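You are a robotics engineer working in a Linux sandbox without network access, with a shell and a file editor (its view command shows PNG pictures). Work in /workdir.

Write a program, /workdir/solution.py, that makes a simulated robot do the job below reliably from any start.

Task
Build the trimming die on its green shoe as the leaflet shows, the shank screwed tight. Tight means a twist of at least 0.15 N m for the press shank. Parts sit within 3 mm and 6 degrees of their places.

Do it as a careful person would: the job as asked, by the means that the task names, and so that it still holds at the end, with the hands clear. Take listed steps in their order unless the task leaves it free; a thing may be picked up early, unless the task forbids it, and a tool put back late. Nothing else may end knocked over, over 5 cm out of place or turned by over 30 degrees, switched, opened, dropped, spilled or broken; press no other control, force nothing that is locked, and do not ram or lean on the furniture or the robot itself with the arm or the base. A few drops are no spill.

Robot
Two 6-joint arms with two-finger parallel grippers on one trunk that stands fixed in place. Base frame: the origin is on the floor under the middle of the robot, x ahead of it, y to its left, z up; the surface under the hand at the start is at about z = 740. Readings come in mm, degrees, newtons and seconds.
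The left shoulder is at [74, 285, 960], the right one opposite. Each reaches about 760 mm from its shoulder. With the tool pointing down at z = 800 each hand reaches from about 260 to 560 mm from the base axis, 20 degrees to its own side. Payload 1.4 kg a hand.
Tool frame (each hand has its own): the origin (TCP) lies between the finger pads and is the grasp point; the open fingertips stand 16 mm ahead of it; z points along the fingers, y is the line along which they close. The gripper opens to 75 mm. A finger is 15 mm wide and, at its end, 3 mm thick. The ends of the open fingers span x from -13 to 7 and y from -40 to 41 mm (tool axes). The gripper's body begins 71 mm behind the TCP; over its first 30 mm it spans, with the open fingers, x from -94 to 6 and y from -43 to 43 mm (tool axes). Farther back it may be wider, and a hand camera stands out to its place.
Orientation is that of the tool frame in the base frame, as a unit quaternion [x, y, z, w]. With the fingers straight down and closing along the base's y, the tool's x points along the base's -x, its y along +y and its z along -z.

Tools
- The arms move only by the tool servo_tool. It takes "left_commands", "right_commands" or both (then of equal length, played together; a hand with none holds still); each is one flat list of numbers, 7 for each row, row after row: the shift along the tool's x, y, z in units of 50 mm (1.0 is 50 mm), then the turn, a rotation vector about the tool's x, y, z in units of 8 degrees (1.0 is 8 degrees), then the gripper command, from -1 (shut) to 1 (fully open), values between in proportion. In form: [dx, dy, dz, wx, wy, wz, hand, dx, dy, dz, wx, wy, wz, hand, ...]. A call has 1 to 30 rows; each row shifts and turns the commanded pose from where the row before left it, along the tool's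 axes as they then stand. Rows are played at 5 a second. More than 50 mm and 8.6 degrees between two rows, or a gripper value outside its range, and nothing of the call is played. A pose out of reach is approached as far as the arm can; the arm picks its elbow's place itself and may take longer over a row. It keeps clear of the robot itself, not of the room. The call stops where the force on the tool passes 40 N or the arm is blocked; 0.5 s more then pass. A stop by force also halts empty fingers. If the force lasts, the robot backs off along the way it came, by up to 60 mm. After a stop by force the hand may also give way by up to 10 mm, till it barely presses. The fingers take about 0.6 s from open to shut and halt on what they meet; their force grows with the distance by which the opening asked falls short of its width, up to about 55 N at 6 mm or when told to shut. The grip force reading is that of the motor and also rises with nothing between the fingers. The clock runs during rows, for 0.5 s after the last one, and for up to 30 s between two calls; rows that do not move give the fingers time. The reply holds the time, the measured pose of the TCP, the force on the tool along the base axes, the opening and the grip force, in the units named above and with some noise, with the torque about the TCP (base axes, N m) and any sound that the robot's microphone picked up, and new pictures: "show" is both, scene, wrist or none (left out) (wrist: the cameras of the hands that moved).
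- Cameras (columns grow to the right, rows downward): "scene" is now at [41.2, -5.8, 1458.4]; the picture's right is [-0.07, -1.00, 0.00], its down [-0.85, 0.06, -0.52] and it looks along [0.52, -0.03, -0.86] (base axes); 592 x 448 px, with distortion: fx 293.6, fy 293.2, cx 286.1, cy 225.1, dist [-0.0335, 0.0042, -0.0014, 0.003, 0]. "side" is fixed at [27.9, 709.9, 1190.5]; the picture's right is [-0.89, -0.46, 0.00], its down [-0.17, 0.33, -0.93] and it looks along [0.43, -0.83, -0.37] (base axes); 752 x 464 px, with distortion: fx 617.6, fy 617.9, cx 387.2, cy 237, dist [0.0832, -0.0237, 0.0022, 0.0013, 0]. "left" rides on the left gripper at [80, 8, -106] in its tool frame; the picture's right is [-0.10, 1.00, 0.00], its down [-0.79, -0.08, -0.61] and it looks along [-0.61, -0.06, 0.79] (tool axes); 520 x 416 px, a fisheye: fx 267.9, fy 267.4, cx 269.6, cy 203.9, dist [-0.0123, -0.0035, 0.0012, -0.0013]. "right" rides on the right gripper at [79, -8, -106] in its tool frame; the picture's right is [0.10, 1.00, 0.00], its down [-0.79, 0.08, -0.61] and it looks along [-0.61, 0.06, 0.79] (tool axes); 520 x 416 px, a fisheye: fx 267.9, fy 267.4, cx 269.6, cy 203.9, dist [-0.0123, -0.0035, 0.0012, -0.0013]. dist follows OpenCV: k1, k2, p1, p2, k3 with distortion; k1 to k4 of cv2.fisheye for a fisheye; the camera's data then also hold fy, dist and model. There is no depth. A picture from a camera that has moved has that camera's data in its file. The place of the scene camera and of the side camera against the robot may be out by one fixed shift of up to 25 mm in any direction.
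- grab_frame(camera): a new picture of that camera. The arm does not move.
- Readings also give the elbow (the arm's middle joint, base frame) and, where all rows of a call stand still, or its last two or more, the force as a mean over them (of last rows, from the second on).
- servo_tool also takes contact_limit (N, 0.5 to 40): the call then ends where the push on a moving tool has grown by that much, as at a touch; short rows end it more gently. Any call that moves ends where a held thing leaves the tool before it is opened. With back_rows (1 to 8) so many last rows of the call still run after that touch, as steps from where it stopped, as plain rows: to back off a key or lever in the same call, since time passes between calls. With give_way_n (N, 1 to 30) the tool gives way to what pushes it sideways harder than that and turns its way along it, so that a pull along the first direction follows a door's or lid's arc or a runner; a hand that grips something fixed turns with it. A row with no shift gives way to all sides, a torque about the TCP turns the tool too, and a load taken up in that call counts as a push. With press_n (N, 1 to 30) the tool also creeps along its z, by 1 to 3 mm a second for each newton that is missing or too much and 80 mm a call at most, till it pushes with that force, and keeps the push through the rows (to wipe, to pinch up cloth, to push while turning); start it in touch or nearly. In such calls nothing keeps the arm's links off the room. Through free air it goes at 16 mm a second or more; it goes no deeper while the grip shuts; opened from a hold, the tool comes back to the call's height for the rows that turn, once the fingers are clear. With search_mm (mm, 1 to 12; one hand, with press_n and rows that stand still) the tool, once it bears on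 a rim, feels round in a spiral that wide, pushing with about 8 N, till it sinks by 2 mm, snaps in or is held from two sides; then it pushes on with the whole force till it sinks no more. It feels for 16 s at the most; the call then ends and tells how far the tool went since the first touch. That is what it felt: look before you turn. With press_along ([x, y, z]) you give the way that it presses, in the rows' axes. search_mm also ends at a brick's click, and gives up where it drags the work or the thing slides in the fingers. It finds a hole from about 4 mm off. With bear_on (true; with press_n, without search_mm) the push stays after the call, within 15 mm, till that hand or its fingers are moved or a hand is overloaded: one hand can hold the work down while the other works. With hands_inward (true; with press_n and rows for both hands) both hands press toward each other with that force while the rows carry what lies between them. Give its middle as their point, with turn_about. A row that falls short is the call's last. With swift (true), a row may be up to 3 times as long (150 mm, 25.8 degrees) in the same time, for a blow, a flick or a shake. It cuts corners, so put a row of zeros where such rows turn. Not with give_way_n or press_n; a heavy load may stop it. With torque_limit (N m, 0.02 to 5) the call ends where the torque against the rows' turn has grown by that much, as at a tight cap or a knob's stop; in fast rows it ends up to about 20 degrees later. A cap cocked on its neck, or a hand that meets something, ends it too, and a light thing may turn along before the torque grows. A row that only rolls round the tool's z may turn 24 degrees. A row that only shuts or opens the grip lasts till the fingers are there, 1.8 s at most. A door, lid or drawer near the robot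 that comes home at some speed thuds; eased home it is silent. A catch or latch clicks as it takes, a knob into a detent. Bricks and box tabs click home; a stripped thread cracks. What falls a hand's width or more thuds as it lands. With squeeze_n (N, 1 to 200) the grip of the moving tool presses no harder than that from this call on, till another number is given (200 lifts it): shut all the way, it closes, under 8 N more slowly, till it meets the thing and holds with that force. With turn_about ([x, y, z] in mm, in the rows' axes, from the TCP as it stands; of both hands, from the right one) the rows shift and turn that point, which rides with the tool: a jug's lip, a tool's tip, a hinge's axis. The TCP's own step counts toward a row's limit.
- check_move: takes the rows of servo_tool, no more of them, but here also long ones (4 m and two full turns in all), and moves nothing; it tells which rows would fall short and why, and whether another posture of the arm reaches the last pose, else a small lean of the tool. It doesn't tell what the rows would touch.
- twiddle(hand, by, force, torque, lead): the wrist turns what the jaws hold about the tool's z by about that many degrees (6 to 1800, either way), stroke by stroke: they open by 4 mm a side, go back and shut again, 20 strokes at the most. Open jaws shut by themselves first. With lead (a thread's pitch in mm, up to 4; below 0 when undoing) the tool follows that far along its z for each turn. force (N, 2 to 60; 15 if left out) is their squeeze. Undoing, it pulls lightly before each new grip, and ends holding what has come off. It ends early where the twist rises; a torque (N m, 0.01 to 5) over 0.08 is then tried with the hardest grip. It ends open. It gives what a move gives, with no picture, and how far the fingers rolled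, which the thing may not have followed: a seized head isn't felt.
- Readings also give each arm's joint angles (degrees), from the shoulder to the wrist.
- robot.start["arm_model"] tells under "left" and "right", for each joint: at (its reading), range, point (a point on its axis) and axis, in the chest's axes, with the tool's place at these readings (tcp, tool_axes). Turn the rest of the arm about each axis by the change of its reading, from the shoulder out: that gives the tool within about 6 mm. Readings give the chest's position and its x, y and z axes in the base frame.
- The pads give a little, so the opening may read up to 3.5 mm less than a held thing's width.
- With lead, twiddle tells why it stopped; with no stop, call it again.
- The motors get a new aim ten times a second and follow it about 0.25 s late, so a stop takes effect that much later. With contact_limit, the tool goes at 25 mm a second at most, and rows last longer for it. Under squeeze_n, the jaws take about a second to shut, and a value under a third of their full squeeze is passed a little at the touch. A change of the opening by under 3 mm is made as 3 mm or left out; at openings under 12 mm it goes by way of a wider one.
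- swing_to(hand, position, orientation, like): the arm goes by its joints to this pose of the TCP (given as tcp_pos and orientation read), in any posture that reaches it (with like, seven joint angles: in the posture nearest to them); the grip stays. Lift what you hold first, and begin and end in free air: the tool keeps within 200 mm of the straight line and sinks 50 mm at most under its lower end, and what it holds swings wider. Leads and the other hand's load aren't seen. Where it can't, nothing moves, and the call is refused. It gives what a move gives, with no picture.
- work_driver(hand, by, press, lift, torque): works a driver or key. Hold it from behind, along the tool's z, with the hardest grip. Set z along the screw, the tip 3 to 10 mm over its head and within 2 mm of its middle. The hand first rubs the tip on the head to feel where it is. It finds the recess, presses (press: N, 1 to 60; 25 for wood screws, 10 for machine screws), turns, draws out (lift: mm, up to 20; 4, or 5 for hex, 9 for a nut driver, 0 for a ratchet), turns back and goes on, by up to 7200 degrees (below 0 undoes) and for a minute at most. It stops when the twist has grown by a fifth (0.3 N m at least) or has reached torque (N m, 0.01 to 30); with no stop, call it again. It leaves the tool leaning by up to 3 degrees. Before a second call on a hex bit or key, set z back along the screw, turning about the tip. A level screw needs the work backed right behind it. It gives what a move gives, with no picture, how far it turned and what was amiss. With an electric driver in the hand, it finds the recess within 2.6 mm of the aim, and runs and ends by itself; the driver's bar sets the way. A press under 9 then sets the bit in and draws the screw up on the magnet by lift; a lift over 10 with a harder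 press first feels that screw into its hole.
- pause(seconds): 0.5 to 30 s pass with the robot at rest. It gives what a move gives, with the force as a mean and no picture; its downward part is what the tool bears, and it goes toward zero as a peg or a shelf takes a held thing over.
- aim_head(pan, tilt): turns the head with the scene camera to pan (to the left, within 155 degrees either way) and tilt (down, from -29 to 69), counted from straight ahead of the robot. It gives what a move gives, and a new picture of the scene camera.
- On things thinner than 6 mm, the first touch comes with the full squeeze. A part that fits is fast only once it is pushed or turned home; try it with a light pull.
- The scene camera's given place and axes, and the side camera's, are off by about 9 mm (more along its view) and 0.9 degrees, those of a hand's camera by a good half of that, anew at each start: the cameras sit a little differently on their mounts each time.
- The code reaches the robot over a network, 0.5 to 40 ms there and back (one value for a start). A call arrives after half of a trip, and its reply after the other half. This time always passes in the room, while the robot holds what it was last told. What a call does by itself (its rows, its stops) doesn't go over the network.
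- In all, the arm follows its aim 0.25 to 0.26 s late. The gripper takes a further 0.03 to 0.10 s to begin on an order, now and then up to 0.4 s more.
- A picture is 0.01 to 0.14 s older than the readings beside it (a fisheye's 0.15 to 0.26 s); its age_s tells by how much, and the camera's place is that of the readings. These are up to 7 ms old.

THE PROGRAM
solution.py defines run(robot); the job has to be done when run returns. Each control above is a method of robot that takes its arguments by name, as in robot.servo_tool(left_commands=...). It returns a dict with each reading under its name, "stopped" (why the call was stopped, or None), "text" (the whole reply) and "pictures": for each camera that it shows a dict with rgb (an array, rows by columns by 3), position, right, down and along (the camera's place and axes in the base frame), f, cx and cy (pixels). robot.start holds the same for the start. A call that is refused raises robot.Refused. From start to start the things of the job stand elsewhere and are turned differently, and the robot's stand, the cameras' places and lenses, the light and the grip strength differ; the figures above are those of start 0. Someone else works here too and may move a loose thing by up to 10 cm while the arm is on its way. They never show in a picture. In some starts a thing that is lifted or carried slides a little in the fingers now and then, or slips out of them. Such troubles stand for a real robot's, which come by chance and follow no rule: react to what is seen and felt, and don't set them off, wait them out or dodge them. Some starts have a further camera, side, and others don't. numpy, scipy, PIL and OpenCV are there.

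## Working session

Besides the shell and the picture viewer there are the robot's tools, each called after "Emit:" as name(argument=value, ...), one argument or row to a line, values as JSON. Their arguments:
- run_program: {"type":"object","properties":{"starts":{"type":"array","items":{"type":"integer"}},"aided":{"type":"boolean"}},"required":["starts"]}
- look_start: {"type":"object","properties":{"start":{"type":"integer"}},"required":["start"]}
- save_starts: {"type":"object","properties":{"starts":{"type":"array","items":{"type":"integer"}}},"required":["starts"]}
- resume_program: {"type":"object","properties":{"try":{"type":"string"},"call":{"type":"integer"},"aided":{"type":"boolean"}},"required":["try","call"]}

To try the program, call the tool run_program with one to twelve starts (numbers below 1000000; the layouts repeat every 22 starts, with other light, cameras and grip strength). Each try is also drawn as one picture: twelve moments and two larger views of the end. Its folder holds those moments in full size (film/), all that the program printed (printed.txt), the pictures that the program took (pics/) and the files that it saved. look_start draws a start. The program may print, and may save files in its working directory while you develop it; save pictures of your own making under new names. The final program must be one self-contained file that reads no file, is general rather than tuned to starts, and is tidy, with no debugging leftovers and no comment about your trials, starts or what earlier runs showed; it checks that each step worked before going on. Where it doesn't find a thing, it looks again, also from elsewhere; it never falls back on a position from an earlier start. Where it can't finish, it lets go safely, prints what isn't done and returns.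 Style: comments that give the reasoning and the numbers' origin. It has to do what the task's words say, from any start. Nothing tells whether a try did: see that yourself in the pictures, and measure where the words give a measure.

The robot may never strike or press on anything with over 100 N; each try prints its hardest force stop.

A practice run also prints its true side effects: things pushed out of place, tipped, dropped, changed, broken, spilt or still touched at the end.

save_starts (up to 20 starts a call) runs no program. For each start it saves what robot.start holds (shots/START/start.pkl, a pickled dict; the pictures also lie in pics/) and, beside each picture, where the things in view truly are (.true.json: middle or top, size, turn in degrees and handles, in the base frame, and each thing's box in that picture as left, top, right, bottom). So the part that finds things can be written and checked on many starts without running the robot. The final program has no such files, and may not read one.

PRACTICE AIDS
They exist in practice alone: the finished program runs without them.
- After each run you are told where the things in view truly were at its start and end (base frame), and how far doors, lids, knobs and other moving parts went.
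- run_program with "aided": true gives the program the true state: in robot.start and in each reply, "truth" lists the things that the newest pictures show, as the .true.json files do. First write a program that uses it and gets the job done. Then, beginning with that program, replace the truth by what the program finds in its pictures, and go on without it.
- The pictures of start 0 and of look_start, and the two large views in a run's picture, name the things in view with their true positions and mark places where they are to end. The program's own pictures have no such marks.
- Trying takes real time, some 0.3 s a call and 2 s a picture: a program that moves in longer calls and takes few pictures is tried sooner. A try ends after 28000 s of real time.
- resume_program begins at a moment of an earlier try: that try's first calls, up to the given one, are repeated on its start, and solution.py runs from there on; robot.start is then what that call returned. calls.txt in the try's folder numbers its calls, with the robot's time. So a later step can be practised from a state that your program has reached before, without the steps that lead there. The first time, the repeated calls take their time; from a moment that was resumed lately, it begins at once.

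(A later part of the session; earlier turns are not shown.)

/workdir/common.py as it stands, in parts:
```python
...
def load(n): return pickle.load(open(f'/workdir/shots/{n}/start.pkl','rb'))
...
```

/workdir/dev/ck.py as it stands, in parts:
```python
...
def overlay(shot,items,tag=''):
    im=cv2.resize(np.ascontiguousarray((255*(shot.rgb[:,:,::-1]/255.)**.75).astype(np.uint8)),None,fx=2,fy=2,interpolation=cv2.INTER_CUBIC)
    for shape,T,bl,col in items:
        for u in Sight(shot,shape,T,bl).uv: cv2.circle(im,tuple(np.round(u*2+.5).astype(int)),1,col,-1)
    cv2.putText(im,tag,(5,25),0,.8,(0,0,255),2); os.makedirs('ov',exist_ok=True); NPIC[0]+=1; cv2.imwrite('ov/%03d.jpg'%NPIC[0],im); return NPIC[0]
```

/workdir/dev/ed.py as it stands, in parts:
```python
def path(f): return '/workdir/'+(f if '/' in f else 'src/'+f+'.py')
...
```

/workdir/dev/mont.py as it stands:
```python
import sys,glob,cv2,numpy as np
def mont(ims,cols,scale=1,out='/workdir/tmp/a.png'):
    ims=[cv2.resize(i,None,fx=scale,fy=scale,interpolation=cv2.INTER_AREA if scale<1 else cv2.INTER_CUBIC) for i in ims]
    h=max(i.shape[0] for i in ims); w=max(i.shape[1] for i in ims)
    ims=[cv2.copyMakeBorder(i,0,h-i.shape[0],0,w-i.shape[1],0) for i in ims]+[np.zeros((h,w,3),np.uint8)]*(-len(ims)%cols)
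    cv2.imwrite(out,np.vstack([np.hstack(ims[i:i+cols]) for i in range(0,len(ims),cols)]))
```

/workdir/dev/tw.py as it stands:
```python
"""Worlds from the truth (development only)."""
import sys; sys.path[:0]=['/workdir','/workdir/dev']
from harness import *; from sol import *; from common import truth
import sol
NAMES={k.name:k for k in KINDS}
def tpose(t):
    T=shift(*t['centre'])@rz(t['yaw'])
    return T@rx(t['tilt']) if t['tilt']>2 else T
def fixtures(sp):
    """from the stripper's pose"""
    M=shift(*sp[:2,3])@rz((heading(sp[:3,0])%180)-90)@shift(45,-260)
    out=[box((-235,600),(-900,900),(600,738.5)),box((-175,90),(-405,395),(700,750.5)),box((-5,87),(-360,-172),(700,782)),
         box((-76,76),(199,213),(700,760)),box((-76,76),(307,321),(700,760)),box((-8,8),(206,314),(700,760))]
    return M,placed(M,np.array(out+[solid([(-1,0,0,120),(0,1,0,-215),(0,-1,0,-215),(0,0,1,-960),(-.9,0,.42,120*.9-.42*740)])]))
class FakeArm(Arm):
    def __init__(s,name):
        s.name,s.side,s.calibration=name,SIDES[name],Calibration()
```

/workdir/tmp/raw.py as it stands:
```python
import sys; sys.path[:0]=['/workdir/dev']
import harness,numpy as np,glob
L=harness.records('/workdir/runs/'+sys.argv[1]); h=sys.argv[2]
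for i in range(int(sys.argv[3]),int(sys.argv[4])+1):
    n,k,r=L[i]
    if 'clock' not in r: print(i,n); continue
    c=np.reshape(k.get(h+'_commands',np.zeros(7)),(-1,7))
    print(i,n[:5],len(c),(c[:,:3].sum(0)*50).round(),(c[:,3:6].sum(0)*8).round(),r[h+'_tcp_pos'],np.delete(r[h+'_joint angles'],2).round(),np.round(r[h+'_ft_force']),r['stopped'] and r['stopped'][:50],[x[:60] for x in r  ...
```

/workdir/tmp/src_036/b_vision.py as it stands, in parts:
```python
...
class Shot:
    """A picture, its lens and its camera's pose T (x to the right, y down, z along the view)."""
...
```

```bash
cd /workdir && python3 tmp/raw.py 036_start2 left 394 399 2>&1 | tail -7 | cut -c1-170
```

```text
394 servo 15 [336. -16. -29.] [ 24. -21.  -6.] [529.9, 336.5, 808.8] [ -14.   62.   53.   78.   48. -110.] [-6. -1.  0.] None []
395 grab_frame
396 servo 5 [-2. -2. 30.] [ 2.  2. -1.] [531.2, 315.3, 790.8] [ -12.   63.   55.   74.   49. -108.] [1. 1. 1.] None []
397 servo 6 [-8.  6.  7.] [-1.  1.  1.] [534.4, 305.0, 782.8] [ -10.   63.   57.   70.   48. -106.] [ 4.  2. -1.] None []
398 servo 5 [  3.   1. -30.] [-1.  0.  0.] [532.1, 319.6, 795.0] [ -12.   63.   54.   75.   49. -108.] [-0. -0. -1.] None []
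399 servo 7 [-5. -1. 30.] [ 0. -1. -0.] [536.6, 303.7, 784.9] [ -10.   63.   57.   70.   48. -106.] [3. 2. 0.] None []
```

```bash
cd /workdir && grep -a "fit pick stripper\|fit pick plate\|PLAN stripper\|PLAN plate" runs/036_start2/log.txt | cut -c1-160; cat > tmp/s3.py <<'E'
import sys; sys.path[:0]=['/workdir/dev']
from ck import *
from mont import mont
ims=[]
os.chdir('/workdir/tmp')
for a in sys.argv[1:]:
    d,n=a.split(':')
    c,name,pic,T,free,PT,cov,th,fT,sc,tr,tool,OFF=pickle.load(open('/workdir/runs/%s/fits/%03d.pkl'%(d,int(n)),'rb'))
    shot=Shot(pic,T); shot.free=free
    k=overlay(shot,[(NAMES[name].shape,fT,NOTHING,(255,0,255))]); ims.append(cv2.imread('ov/%03d.jpg'%k)[60:560,200:840])
cv2.imwrite('/workdir/tmp/a.png',np.hstack(ims))
E
python3 tmp/s3.py 036_start2:$(grep -a -m1 "fit pick stripper" runs/036_start2/log.txt | awk '{print $5}') 036_start2:47
```

```text
PLAN stripper l cost 23 at [535 311 764] tilt 1 grip [2 0 14] pitch 42/42 seat lean 0 8
  fit pick stripper pic 37 shoe 0.59/60 score 0.44/156 moved [-0.5 1.1 0.9 0.9 -0.9 -0.6] TRUE[0.6 -1.6 -0.5] tilt 0/1
PLAN stripper l cost 28 at [549 311 764] tilt 1 grip [2 0 14] pitch 42/42 seat lean 0 8
  fit pick stripper pic 38 shoe 0.60/65 score 0.46/150 moved [1.0 0.6 0.6 0.8 -0.7 -0.5] TRUE[0.2 -2.1 -0.9] tilt 0/1
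PLAN plate l cost 47 at [626 311 764] tilt 1 grip [2 0 11] pitch 18/12 seat lean 12 -12
  fit pick plate pic 47 shoe 0.00/0x score 0.64/169 moved [2.2 1.4 2.4 -0.5 0.2 -0.1]
PLAN plate l cost 20 at [457 166 758] tilt 0 grip [-7 0 13] pitch 48/48 seat lean 0 8
  fit pick plate pic 51 shoe 0.79/84 score 0.59/163 moved [0.8 0.2 0.3 0.2 -0.1 0.1]
```

View /workdir/tmp/a.png

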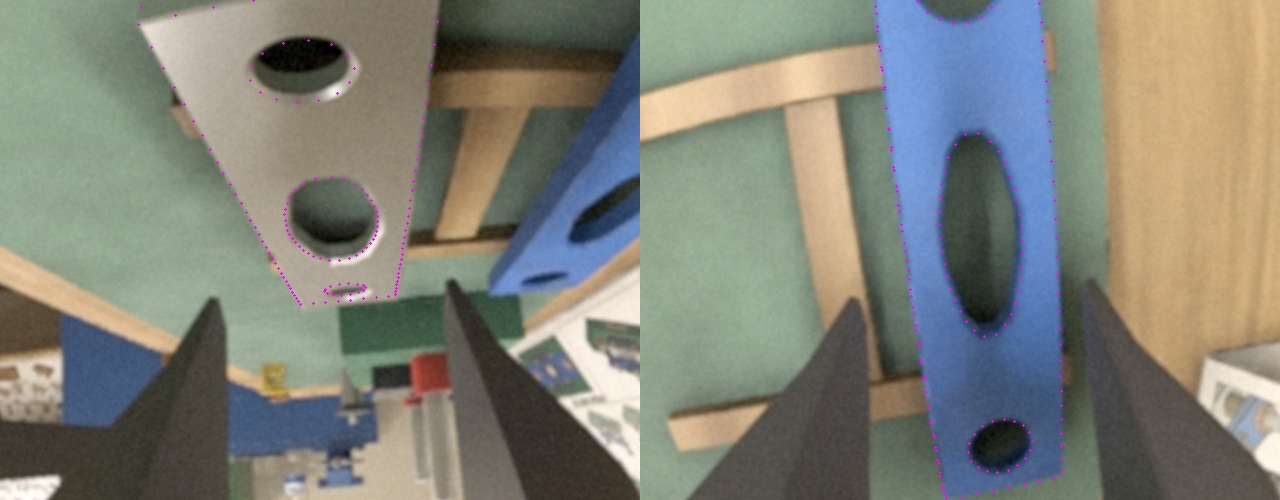

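```bash
cd /workdir && ls && wc -l src/*.py && cat build.py && cat src/a_geom.py src/b_vision.py
```

```text
__pycache__
build.py
common.py
dev
lib
par.sh
pics
runs
shots
solution.py
src
start0
tmp
   258 src/a_geom.py
   301 src/b_vision.py
   333 src/c_arm.py
   101 src/d_space.py
   155 src/e_parts.py
   164 src/f_find.py
   187 src/g_plan.py
   232 src/h_bench.py
   484 src/i_job.py
  2215 total
import glob,sys,os,shutil,time
src='\n\n'.join(open(f).read().rstrip('\n')+'\n' for f in sorted(glob.glob('/workdir/src/*.py')))
open('/workdir/dev/sol.py','w').write(src)
if len(sys.argv)>1:
    if sys.argv[1]=='final': open('/workdir/solution.py','w').write(src)
    else: open('/workdir/solution.py','w').write("import sys\nsys.path.insert(0,'/workdir/dev')\nimport harness, %s as m\ndef run(robot):\n    harness.run(robot, m.main)\n"%sys.argv[1])
print(src.count('\n'),'lines')
import math
from collections import namedtuple
from contextlib import suppress

import cv2
import numpy as np
from scipy.spatial import ConvexHull
from scipy.spatial.transform import Rotation

cv2.setNumThreads(1)

# ---------------------------------------------------------------------------
# Poses. Lengths are in mm and angles in degrees unless a name says otherwise.
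# A pose is a 4 x 4 matrix; most helpers also take stacks of them.
# ---------------------------------------------------------------------------

UP = np.array([0.0, 0.0, 1.0])


def norm(v):
    return np.linalg.norm(v, axis=-1)


def unit(v):
    v = np.asarray(v, float)
    return v / (norm(v)[..., None] + 1e-12)


def shift(x=0.0, y=0.0, z=0.0):
    x, y, z = np.broadcast_arrays(x, y, z)
    T = np.zeros(x.shape + (4, 4)) + np.eye(4)
    T[..., 0, 3], T[..., 1, 3], T[..., 2, 3] = x, y, z
    return T


def about(axis, degrees):
    a = np.radians(degrees)
    i, j = (axis + 1) % 3, (axis + 2) % 3
    T = np.zeros(np.shape(a) + (4, 4)) + np.eye(4)
    T[..., i, i] = T[..., j, j] = np.cos(a)
    T[..., j, i] = np.sin(a)
    T[..., i, j] = -np.sin(a)
    return T


def rx(degrees):
    return about(0, degrees)


def ry(degrees):
    return about(1, degrees)


def rz(degrees):
    return about(2, degrees)


def pose(R, p):
    T = np.eye(4)
    T[:3, :3], T[:3, 3] = R, p
    return T


def moved_to(T, p):
    """The same orientation at another place."""
    T = np.array(T)
    T[..., :3, 3] = p
    return T


def inv(T):
    out = np.array(T)
    out[..., :3, :3] = np.swapaxes(T[..., :3, :3], -1, -2)
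    out[..., :3, 3] = -(T[..., None, :3, 3] @ T[..., :3, :3])[..., 0, :]
    return out


def carry(T, points):
    """Points (n x 3, or a single one) carried by a pose or by each of a stack."""
    points = np.asarray(points, float)
    if points.ndim == 1:
        return T[..., :3, :3] @ points + T[..., :3, 3]
    return points @ np.swapaxes(T[..., :3, :3], -1, -2) + T[..., None, :3, 3]


def step_pose(d):
    """The pose for six numbers: a shift and a rotation vector in radians."""
    return pose(cv2.Rodrigues(np.array(d[3:], float))[0], d[:3])


def step_of(T):
    return np.r_[T[:3, 3], Rotation.from_matrix(T[:3, :3]).as_rotvec()]


def step_in(T):
    """The 6 x 6 matrix that restates a small step of frame T in T's parent frame."""
    R = T[:3, :3]
    return np.block([[R, np.cross(T[:3, 3], R.T).T], [np.zeros((3, 3)), R]])


def angle(a, b):
    return np.degrees(np.arccos(np.clip(np.sum(unit(a) * unit(b), -1), -1, 1)))


def heading(v):
    return np.degrees(np.arctan2(v[..., 1], v[..., 0]))


def turn_onto(a, b):
    """The shortest turn that takes direction a to direction b."""
    axis = np.cross(a, b)
    return step_pose(np.r_[0, 0, 0, unit(axis) * math.radians(angle(a, b))])


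# ---------------------------------------------------------------------------
# Arm kinematics. The link lengths are those of robot.start["arm_model"] with the
# joints set to right angles; the two arms mirror each other (side is +1 or -1).
# ---------------------------------------------------------------------------

SIDES = {"left": 1, "right": -1}
JOINT_RANGE = np.array([[-148, 173], [-88, 118], [2, 175], [-88, 88], [2, 178], [-118, 118]], float)
UPPER_ARM, FOREARM, WRIST_DROP = 264.0, (245.0, 60.0), 74.0
WRIST = np.array([-44.0, 0.0, -166.3])  # where the last two axes cross, in the tool frame
DOWN = np.diag([-1.0, 1.0, -1.0, 1.0])  # fingers down, the camera on the robot's side


def arm_base(side):
    return np.array([60.0, 300.0 * side, 960.0])


def links(side, q):
    """The frames after each of the six joints, then the tool's."""
    q = np.moveaxis(np.asarray(q, float), -1, 0)
    F = [shift(*arm_base(side)) @ rz(-side * q[0])]
    F.append(F[-1] @ shift(20) @ ry(q[1]))
    F.append(F[-1] @ shift(z=UPPER_ARM) @ ry(q[2] - 90))
    F.append(F[-1] @ shift(FOREARM[0], 0, FOREARM[1]) @ ry(q[3] - 90))
    F.append(F[-1] @ shift(z=-WRIST_DROP) @ rx(side * (q[4] - 90)))
    F.append(F[-1] @ rz(side * q[5]))
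    F.append(F[-1] @ shift(*WRIST) @ DOWN)
    return F


def tool_pose(side, q):
    return links(side, q)[-1]


def joint_axes(side, F):
    return np.stack([sign * f[..., :3, k] for f, k, sign in zip(F, (2, 1, 1, 1, 0, 2), (-side, 1, 1, 1, side, side))], -2)


def jacobian(side, q):
    """The tool's step, in its own axes, for one degree of each joint."""
    F = links(side, q)
    axes, R = joint_axes(side, F), F[6][:3, :3]
    levers = F[6][:3, 3] - np.array([f[:3, 3] for f in F[:6]])
    return np.radians(np.c_[np.cross(axes, levers) @ R, axes @ R].T)


# The links' weights as (link, newtons, middle), from the pushes at which each joint's play flips.
LINK_WEIGHTS = ((1, 12.8, (0, 0, 132)), (2, 9.8, (120, 0, 50)), (3, 3.9, (0, 0, -55)),
                (4, 3.4, (0, 0, -20)), (5, 11.5, (0, 0, -80)))


def joint_torques(side, q, weights):
    """N m on each joint from forces that pull straight down."""
    F = links(side, q)
    axes, origins, torque = joint_axes(side, F), np.stack([f[..., :3, 3] for f in F[:6]], -2), 0
    for link, newtons, middle in weights:
        lever = (carry(F[link], middle)[..., None, :] - origins) / 1000
        torque += newtons * (lever[..., 0] * axes[..., 1] - lever[..., 1] * axes[..., 0]) * (np.arange(6) <= link)
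    return torque


def joints_for(side, T):
    """Joint angles for tool poses, elbow up; NaN where the wrist is out of reach."""
    W = carry(T, WRIST) - arm_base(side)
    swing = heading(W)
    R = rz(-swing) @ T @ DOWN  # what is left is a pitch, a sideways tilt and a roll
    pitch = np.arctan2(R[..., 0, 2], R[..., 2, 2])
    tilt = np.arcsin(np.clip(-R[..., 1, 2], -1, 1))
    roll = np.arctan2(R[..., 1, 0], R[..., 1, 1])
    r = norm(W[..., :2]) - 20 + WRIST_DROP * np.sin(pitch)
    z = W[..., 2] + WRIST_DROP * np.cos(pitch)
    a, b, c = UPPER_ARM, math.hypot(*FOREARM), np.hypot(r, z)
    with np.errstate(invalid="ignore"):
        shoulder = np.arctan2(r, z) - np.arccos((a * a + c * c - b * b) / (2 * a * c))
        elbow = np.pi - np.arccos((a * a + b * b - c * c) / (2 * a * b)) + math.atan2(FOREARM[1], FOREARM[0])
    rest = np.degrees([shoulder, elbow, pitch - shoulder - elbow + np.pi, np.pi / 2 + side * tilt, side * roll])
    return np.stack([-side * swing, *rest], -1)


def joint_room(q):
    """Degrees left to the nearest joint stop. An elbow under 26 degrees is all but straight."""
    room = np.minimum(q - JOINT_RANGE[:, 0], JOINT_RANGE[:, 1] - q).min(-1)
    return np.nan_to_num(np.minimum(room, (q[..., 2] - 26) / 2), nan=-99.0)


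# ---------------------------------------------------------------------------
# Convex solids, as rows of planes (normal, offset). They serve for both
# clearance and line of sight, and all have FACES rows so that they stack.
# ---------------------------------------------------------------------------

FACES = 14
NOTHING = np.zeros((0, FACES, 4))


def solid(planes):
    return np.resize(np.array(planes, float), (FACES, 4))


def box(x, y, z):
    """x, y and z are (low, high) pairs."""
    return solid([(-1, 0, 0, x[0]), (1, 0, 0, -x[1]), (0, -1, 0, y[0]), (0, 1, 0, -y[1]),
                  (0, 0, -1, z[0]), (0, 0, 1, -z[1])])


def drum(a, z, b=None, x=0.0, y=0.0):
    """An upright round (or, with b, elliptic) prism."""
    t = np.arange(FACES - 2) * 2 * np.pi / (FACES - 2)
    c, s = np.cos(t), np.sin(t)
    reach = 0.985 * np.hypot(a * c, (b or a) * s) + x * c + y * s
    return solid(np.r_[np.c_[c, s, 0 * t, -reach], [(0, 0, -1, z[0]), (0, 0, 1, -z[1])]])


def hull(points):
    return solid(np.unique(ConvexHull(points).equations.round(4), axis=0))


def placed(T, solids):
    return np.asarray(solids) @ inv(T)


def distance_to(solids, points):
    """Signed distance from each point to the nearest solid (a little short near corners)."""
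    flat = np.reshape(points, (-1, 3)).astype(np.float32)
    best = np.full(len(flat), 1e3, np.float32)
    if len(solids) and len(flat):
        low, high = flat.min(0), flat.max(0)
        apart = (solids[..., :3] @ ((low + high) / 2) + solids[..., 3]
                 - abs(solids[..., :3]) @ ((high - low) / 2)).max(1)
        for planes in solids[apart < 60].astype(np.float32):
            np.minimum(best, (planes[:, :3] @ flat.T + planes[:, 3:]).max(0), out=best)
    return best.reshape(np.shape(points)[:-1])


def hidden(solids, eye, points, grow=-0.4):
    """Whether a solid, grown by that much, stands between the eye and each point."""
    if not len(solids):
        return np.zeros(len(points), bool)
    solids = solids.astype(np.float32)
    at_eye = (solids[..., :3] @ eye + solids[..., 3] - grow).astype(np.float32)[..., None]
    at_point = solids[..., :3] @ points.T.astype(np.float32) + solids[..., 3:] - np.float32(grow)
    with np.errstate(divide="ignore", invalid="ignore"):
        crossing = at_eye / (at_eye - at_point)
    enter = np.where(at_eye > 0, np.where(at_point > 0, 2, crossing), 0).max(1)
    leave = np.where((at_eye <= 0) & (at_point > 0), crossing, 1).min(1)
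    return (enter < leave).any(0)
# ---------------------------------------------------------------------------
# Shapes and their edges in a picture
# ---------------------------------------------------------------------------

SHARP, SMOOTH, RIM = 0, 1, 2  # a corner between two faces, a line on a round wall, a hole's rim


def oval(a, b=None, x=0.0, y=0.0, start=0.0, end=360.0):
    t = np.radians(np.arange(start, end, math.copysign(10, end - start)))
    return np.c_[x + a * np.cos(t), y + (b or a) * np.sin(t)]


def oblong(x, y):
    return np.array([(x[0], y[0]), (x[1], y[0]), (x[1], y[1]), (x[0], y[1])], float)


def edge_rows(points, along, one, other, kind):
    """Edge samples: point, direction, the normals of the two faces that meet there, kind."""
    columns = [np.broadcast_to(c, np.shape(points)) for c in (points, along, one, other)]
    return np.c_[(*columns, np.full(len(points), kind))]


def prism(outline, z, hole=False, step=4.0):
    """The edge samples of an anticlockwise outline that is extruded over z = (low, high)."""
    corners = np.c_[outline, np.zeros(len(outline))]
    sides = np.roll(corners, -1, 0) - corners
    ends = np.cumsum(norm(sides))
    along = unit(sides)
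    out = np.cross(along, UP) * (-1 if hole else 1)
    count = max(14, round(ends[-1] / step))
    s = (np.arange(count) + 0.5) * ends[-1] / count
    k = np.searchsorted(ends, s)
    points = corners[k] + sides[k] + along[k] * (s - ends[k])[:, None]
    rows = [edge_rows(points + UP * level, along[k], UP * facing, out[k], RIM if hole else SHARP)
            for level, facing in zip(z, (-1, 1))]
    count = 0 if hole else round((z[1] - z[0]) / step)
    levels = z[0] + (np.arange(count) + 0.5) * (z[1] - z[0]) / max(count, 1)
    for i, corner in enumerate(corners):
        kind = SMOOTH if angle(out[i - 1], out[i]) < 35 else SHARP
        rows.append(edge_rows(corner + UP * levels[:, None], UP, out[i - 1], out[i], kind))
    return np.vstack(rows)


def turned(profile, bores=(0, 0)):
    """A turned part from its outline of (radius, z), bottom to top, and the bores in its two ends."""
    profile = np.array(profile, float)
    faces = np.vstack([(0, -1), unit(np.diff(profile, axis=0))[:, ::-1] * (1, -1), (0, 1)])
    around = lambda r, z, degrees: carry(rz(degrees), (r, 0, z))
    rows, solids = [], []
    for (r, z), one, other in zip(profile, faces, faces[1:]):
        t = np.linspace(0, 360, 2 * round(r), endpoint=False)
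        rows.append(edge_rows(around(r, z, t), around(1, 0, t + 90), around(*one, t), around(*other, t), SHARP))
    for a, b, face in zip(profile, profile[1:], faces[1:]):
        if b[1] > a[1]:
            t, count = np.arange(0, 360, 10.0), math.ceil((b[1] - a[1]) / 3.5)
            solids.append(drum(min(a[0], b[0]), (a[1], b[1])))
            rows += [edge_rows(around(*(a + (b - a) * (k + 0.5) / count), t), around(*unit(b - a), t),
                               around(*face, t - 5), around(*face, t + 5), SMOOTH) for k in range(count)]
    for r, z, facing in zip(bores, profile[[0, -1], 1], (-1, 1)):
        if r:
            t = np.arange(0, 360, 20.0)
            rows.append(edge_rows(around(r, z, t), around(1, 0, t + 90), UP * facing, around(-1, 0, t), RIM))
    return Shape(rows, solids)


class Shape:
    def __init__(self, edges, solids):
        self.edges, self.solids = np.vstack(edges), np.reshape(solids, (-1, FACES, 4))

    def seen_from(self, eye):
        """The samples that face an eye (in the shape's frame), and which of them are outline."""
        e = self.edges
        sight = unit(eye - e[:, :3])
        one, other = (sight * e[:, 6:9]).sum(1) > 0, (sight * e[:, 9:12]).sum(1) > 0
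        seen = np.choose(e[:, 12].astype(int), [one | other, one != other, one])
        seen[seen] = ~hidden(self.solids, eye, e[seen, :3])
        return e[seen], ((one != other) & (e[:, 12] != RIM))[seen]


class Shot:
    """A picture, its lens and its camera's pose T (x to the right, y down, z along the view)."""

    def __init__(self, picture, T=None):
        self.picture, self.rgb = picture, picture["rgb"]
        self.focus = np.array([picture["f"], picture.get("fy", picture["f"])])
        self.centre = np.array([picture["cx"], picture["cy"]])
        self.dist = np.asarray(picture.get("dist", np.zeros(5)), float)
        self.fisheye = picture.get("model") == "fisheye"
        axes = np.c_[picture["right"], picture["down"], picture["along"]]
        self.T = pose(Rotation.from_matrix(axes).as_matrix(), picture["position"]) if T is None else T
        self.free = np.zeros(self.rgb.shape[:2], np.uint8)  # pixels that show the room
        self.free[3:-3, 3:-3] = 1
        self.fields = {}

    def lens(self, P):
        k = self.dist
        if self.fisheye:
            r = np.hypot(P[..., 0], P[..., 1]) + 1e-9
            t = np.arctan2(r, P[..., 2])
            s = np.minimum(t * t, 2.0)
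            m = P[..., :2] * (t * (1 + s * (k[0] + s * (k[1] + s * (k[2] + s * k[3])))) / r)[..., None]
        else:
            m = P[..., :2] / np.maximum(P[..., 2:], 1e-3)
            s = np.minimum((m * m).sum(-1, keepdims=True), 3.0)
            m = m * (1 + s * (k[0] + s * (k[1] + s * k[4])) + 2 * m @ k[3:1:-1, None]) + s * k[3:1:-1]
        return m * self.focus + self.centre

    def pixel(self, points):
        return self.lens(carry(inv(self.T), points))

    def shows(self, points):
        u, v = np.clip(np.round(self.pixel(points)), 0, np.array(self.free.shape[::-1]) - 1).astype(int).T
        return self.free[v, u] > 0

    def ray(self, uv):
        """Directions in the room for pixels, by iterating the lens."""
        m = (np.asarray(uv, float) - self.centre) / self.focus
        guess = m.copy()
        for _ in range(6):
            t = norm(guess)[..., None] + 1e-9
            v = np.concatenate([guess * np.sin(t) / t, np.cos(t)] if self.fisheye else [guess, t / t], -1)
            guess += m - (self.lens(v) - self.centre) / self.focus
        return unit(v) @ self.T[:3, :3].T

    def on_level(self, uv, z):
        v = self.ray(uv)
        return self.T[:3, 3] + v * ((z - self.T[2, 3]) / v[..., 2])[..., None]

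    def ignore(self, solids):
        """Takes what shows some solids, or anything in front of them, out of the shot."""
        rows, columns = self.free.shape
        uv = np.stack(np.meshgrid(np.arange(1.5, columns, 4), np.arange(1.5, rows, 4)), -1)
        eye = self.T[:3, 3]
        covered = hidden(solids, eye, eye + 1500 * self.ray(uv.reshape(-1, 2)), grow=4).reshape(uv.shape[:2])
        self.free[cv2.resize(covered.astype(np.float32), (columns, rows)) > 0.2] = 0
        self.fields.clear()

    def field(self, blur):
        """Edge direction as (cos 2a, sin 2a), times a strength that saturates at 3 % a pixel."""
        if blur not in self.fields:
            if blur:
                self.fields[blur] = cv2.GaussianBlur(self.field(0), (0, 0), blur)
            else:
                light = np.log(cv2.GaussianBlur(self.rgb.astype(np.float32), (0, 0), 0.8) + 25)
                gx, gy = cv2.Sobel(light, -1, 1, 0) / 8, cv2.Sobel(light, -1, 0, 1) / 8
                xx, yy, xy = (np.einsum("ijk,ijk->ij", a, b) for a, b in ((gx, gx), (gy, gy), (gx, gy)))
                self.fields[0] = np.dstack([xx - yy, 2 * xy]) * (self.free / (xx + yy + 0.03 ** 2))[..., None]
        return self.fields[blur]

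    def agreement(self, uv, normals, blur):
        """1 where the picture has an edge with that normal, -1 where it has one across it."""
        f, x, y = sample(self.field(blur), uv), normals[..., 0], normals[..., 1]
        return f[..., 0] * (x * x - y * y) + f[..., 1] * 2 * x * y

    def nearest_edges(self, uv, normals, reach):
        """Along each normal: the offset of the best edge within reach (pixels), and its contrast."""
        offsets = np.arange(-reach - 1, reach + 1.01, 0.5)
        line = uv[:, None] + normals[:, None] * offsets[:, None]
        along = (normals[:, ::-1] * (-1, 1))[:, None]
        profile = np.mean([sample(self.rgb, line + k * along) for k in (-1, 0, 1)], 0, np.float32)
        profile /= profile.mean(1, keepdims=True) + 25
        slope, offsets = norm(profile[:, 2:] - profile[:, :-2]), offsets[1:-1]
        before, here, after = slope[:, :-2], slope[:, 1:-1], slope[:, 2:]
        peaks = np.where((here >= before) & (here > after), here, 0)
        k = (np.sqrt(peaks) * np.exp(-0.8 * (offsets[1:-1] / reach) ** 2)).argmax(1)
        a, b, c, peak = (v[np.arange(len(uv)), k] for v in (before, here, after, peaks))
        return offsets[k + 1] + np.clip((a - c) / (4 * (a - 2 * b + c) - 1e-9), -0.5, 0.5), peak


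def sample(image, uv):
    uv = np.asarray(uv, np.float32)
    if not uv.size:
        return np.zeros(uv.shape[:-1] + image.shape[2:], image.dtype)
    grid = uv.reshape(-1, uv.shape[-2], 2)
    return cv2.remap(image, grid, None, cv2.INTER_LINEAR).reshape(uv.shape[:-1] + image.shape[2:])


class Sight:
    """The edges of a shape at pose T as a shot would show them, less what is covered."""

    def __init__(self, shot, shape, T, blockers=()):
        self.shot, eye = shot, shot.T[:3, 3]
        edges, outline = shape.seen_from(carry(inv(T), eye))
        points = carry(T, edges[:, :3])
        seen = shot.shows(points)
        seen[seen] = ~hidden(in_the_way(blockers, eye, points), eye, points[seen], grow=1.0)
        self.edges, self.outline = edges[seen], outline[seen]
        self.place(T)

    def project(self, T, every=1):
        """Pixels and outward normals of the samples, for a pose or a stack of poses."""
        e, to_camera = self.edges[::every], inv(self.shot.T) @ T
        uv = self.shot.lens(carry(to_camera, e[:, :3]))
        along = unit(self.shot.lens(carry(to_camera, e[:, :3] + e[:, 3:6])) - uv)
        return uv, along[..., ::-1] * (1, -1)

    def place(self, T):
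        """Also works out how far each sample moves along its normal for a step of the shape."""
        self.T, points = T, self.edges[:, :3]
        self.uv, normals = self.project(T)
        nudged = self.shot.pixel(carry(T, points + 0.1 * np.eye(3)[:, None]))
        gradient = ((nudged - self.uv) * normals).sum(-1).T / 0.1
        outward = self.edges[:, 9:12] + self.edges[:, 6:9] * (self.edges[:, 12:13] != RIM)
        sign = np.where((gradient * outward).sum(1, keepdims=True) < 0, -1, 1)
        self.normals, self.slopes = normals * sign, np.c_[gradient, np.cross(points, gradient)] * sign


def in_the_way(solids, eye, points):
    """Those solids that come near the lines from the eye to a bunch of points."""
    if not len(solids) or not len(points):
        return ()
    middle = points.mean(0)
    line = np.linspace(middle, eye, 24)
    apart = (solids[..., :3] @ line.T + solids[..., 3:]).max(1).min(1)
    return solids[apart < norm(points - middle).max() + norm(eye - middle) / 46 + 2]


def spread(*sigmas):
    """The covariance of a step, from three sigmas in mm and three in degrees."""
    return np.diag((np.array(sigmas) * np.repeat([1, np.pi / 180], 3)) ** 2 + 1e-12)


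def steps_poses(d):
    T = shift(*d[:, :3].T)
    T[:, :3, :3] = Rotation.from_rotvec(d[:, 3:]).as_matrix()
    return T


class Fit:
    """A shape fitted to the edges in some shots, beginning with a pose T that is as uncertain as cov.

    What the pictures tell is also kept as rows @ step = values with unit noise, where step leads
    from T to the true pose; a Kalman filter takes it in that form.
    """

    def __init__(self, shots, shape, T, cov, blockers=()):
        self.T, self.score, self.count = T, 0.0, 0
        self.rows, self.values = np.zeros((0, 6)), np.zeros(0)
        seen = lambda T: [s for s in (Sight(shot, shape, T, blockers) for shot in shots) if len(s.edges) >= 10]
        sights = seen(T)
        for step in self.first_guesses(sights, cov) if sights else ():
            self.refine(seen(T @ step_pose(step)), T, cov, step)

    @staticmethod
    def first_guesses(sights, cov):
        """Tries poses about 2 pixels apart, out to 2.5 sigma, on the blurred edge fields."""
        root, slopes = np.linalg.cholesky(cov + 1e-12 * np.eye(6)), np.vstack([s.slopes for s in sights])
        _, pixels, ways = np.linalg.svd(slopes @ root / math.sqrt(len(slopes)), full_matrices=False)
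        if pixels[0] < 0.8:
            return [np.zeros(6)]
        count = int(np.clip(np.prod(np.maximum(2.5 * pixels, 1)), 40, 6000))
        tries = np.random.default_rng(0).uniform(-2.5, 2.5, (count, 6)) * (pixels > 0.4)
        tries[0] = 0
        steps = tries @ ways @ root.T
        poses, blur = sights[0].T @ steps_poses(steps), 1.5 if count < 6000 else 2.5
        every = max(1, len(slopes) // (50 + 20 * len(sights)))
        scores = np.hstack([s.shot.agreement(*s.project(poses, every), blur) for s in sights]).mean(1)
        scores -= 0.004 * (tries ** 2).sum(1)
        best = []
        for _ in range(2 + count // 2000):
            k = scores.argmax()
            best.append(steps[k])
            scores[norm((tries - tries[k]) * pixels) < 2] = -9
        return best

    def refine(self, sights, T, cov, step):
        if not sights:
            return
        # Neighbouring samples share their errors: count no more than 60 a shot, at 0.35 pixels.
        trust = np.concatenate([np.full(len(s.edges), min(1.0, 60 / len(s.edges))) for s in sights]) / 0.35 ** 2
        prior = np.linalg.inv(cov + 1e-12 * np.eye(6))
        for reach in (4, 3, 2, 2):
            offsets, contrast = np.hstack([s.shot.nearest_edges(s.uv, s.normals, reach) for s in sights])
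            J = np.vstack([s.slopes for s in sights])
            wanted = offsets + J @ step
            for tolerance in (0.6 * reach, 0.4 * reach, 0.3 * reach):
                weights = trust * np.clip(contrast / 0.06, 0, 1) ** 2 / (1 + ((wanted - J @ step) / tolerance) ** 2) ** 2
                step = np.linalg.solve((J.T * weights) @ J + prior, (J.T * weights) @ wanted)
            for sight in sights:
                sight.place(T @ step_pose(step))
        near = np.exp(-(wanted - J @ step) ** 2) * (contrast > 0)
        score = np.mean(near * np.maximum(np.hstack([s.shot.agreement(s.uv, s.normals, 0) for s in sights]), 0))
        score -= 0.002 * step @ prior @ step
        if score > self.score:
            factor = np.linalg.qr(np.c_[J, wanted] * np.sqrt(weights)[:, None], mode="r")[:6]
            self.rows, self.values = factor[:, :6], factor[:, 6]
            self.T, self.score, self.count, self.sights = sights[0].T, score, len(J), sights


def kalman(P, H, values, noise):
    """The correction of a state with covariance P, its new covariance, and the surprise (chi squared)."""
    S = H @ P @ H.T + noise
    gain = np.linalg.solve(S, H @ P).T
    P = P - gain @ H @ P
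    return gain @ values, (P + P.T) / 2, values @ np.linalg.solve(S, values)


def in_frame(T, cov):
    """A covariance that is given along the room's axes, restated along those of pose T."""
    turn = step_in(inv(moved_to(T, 0)))
    return turn @ cov @ turn.T
```

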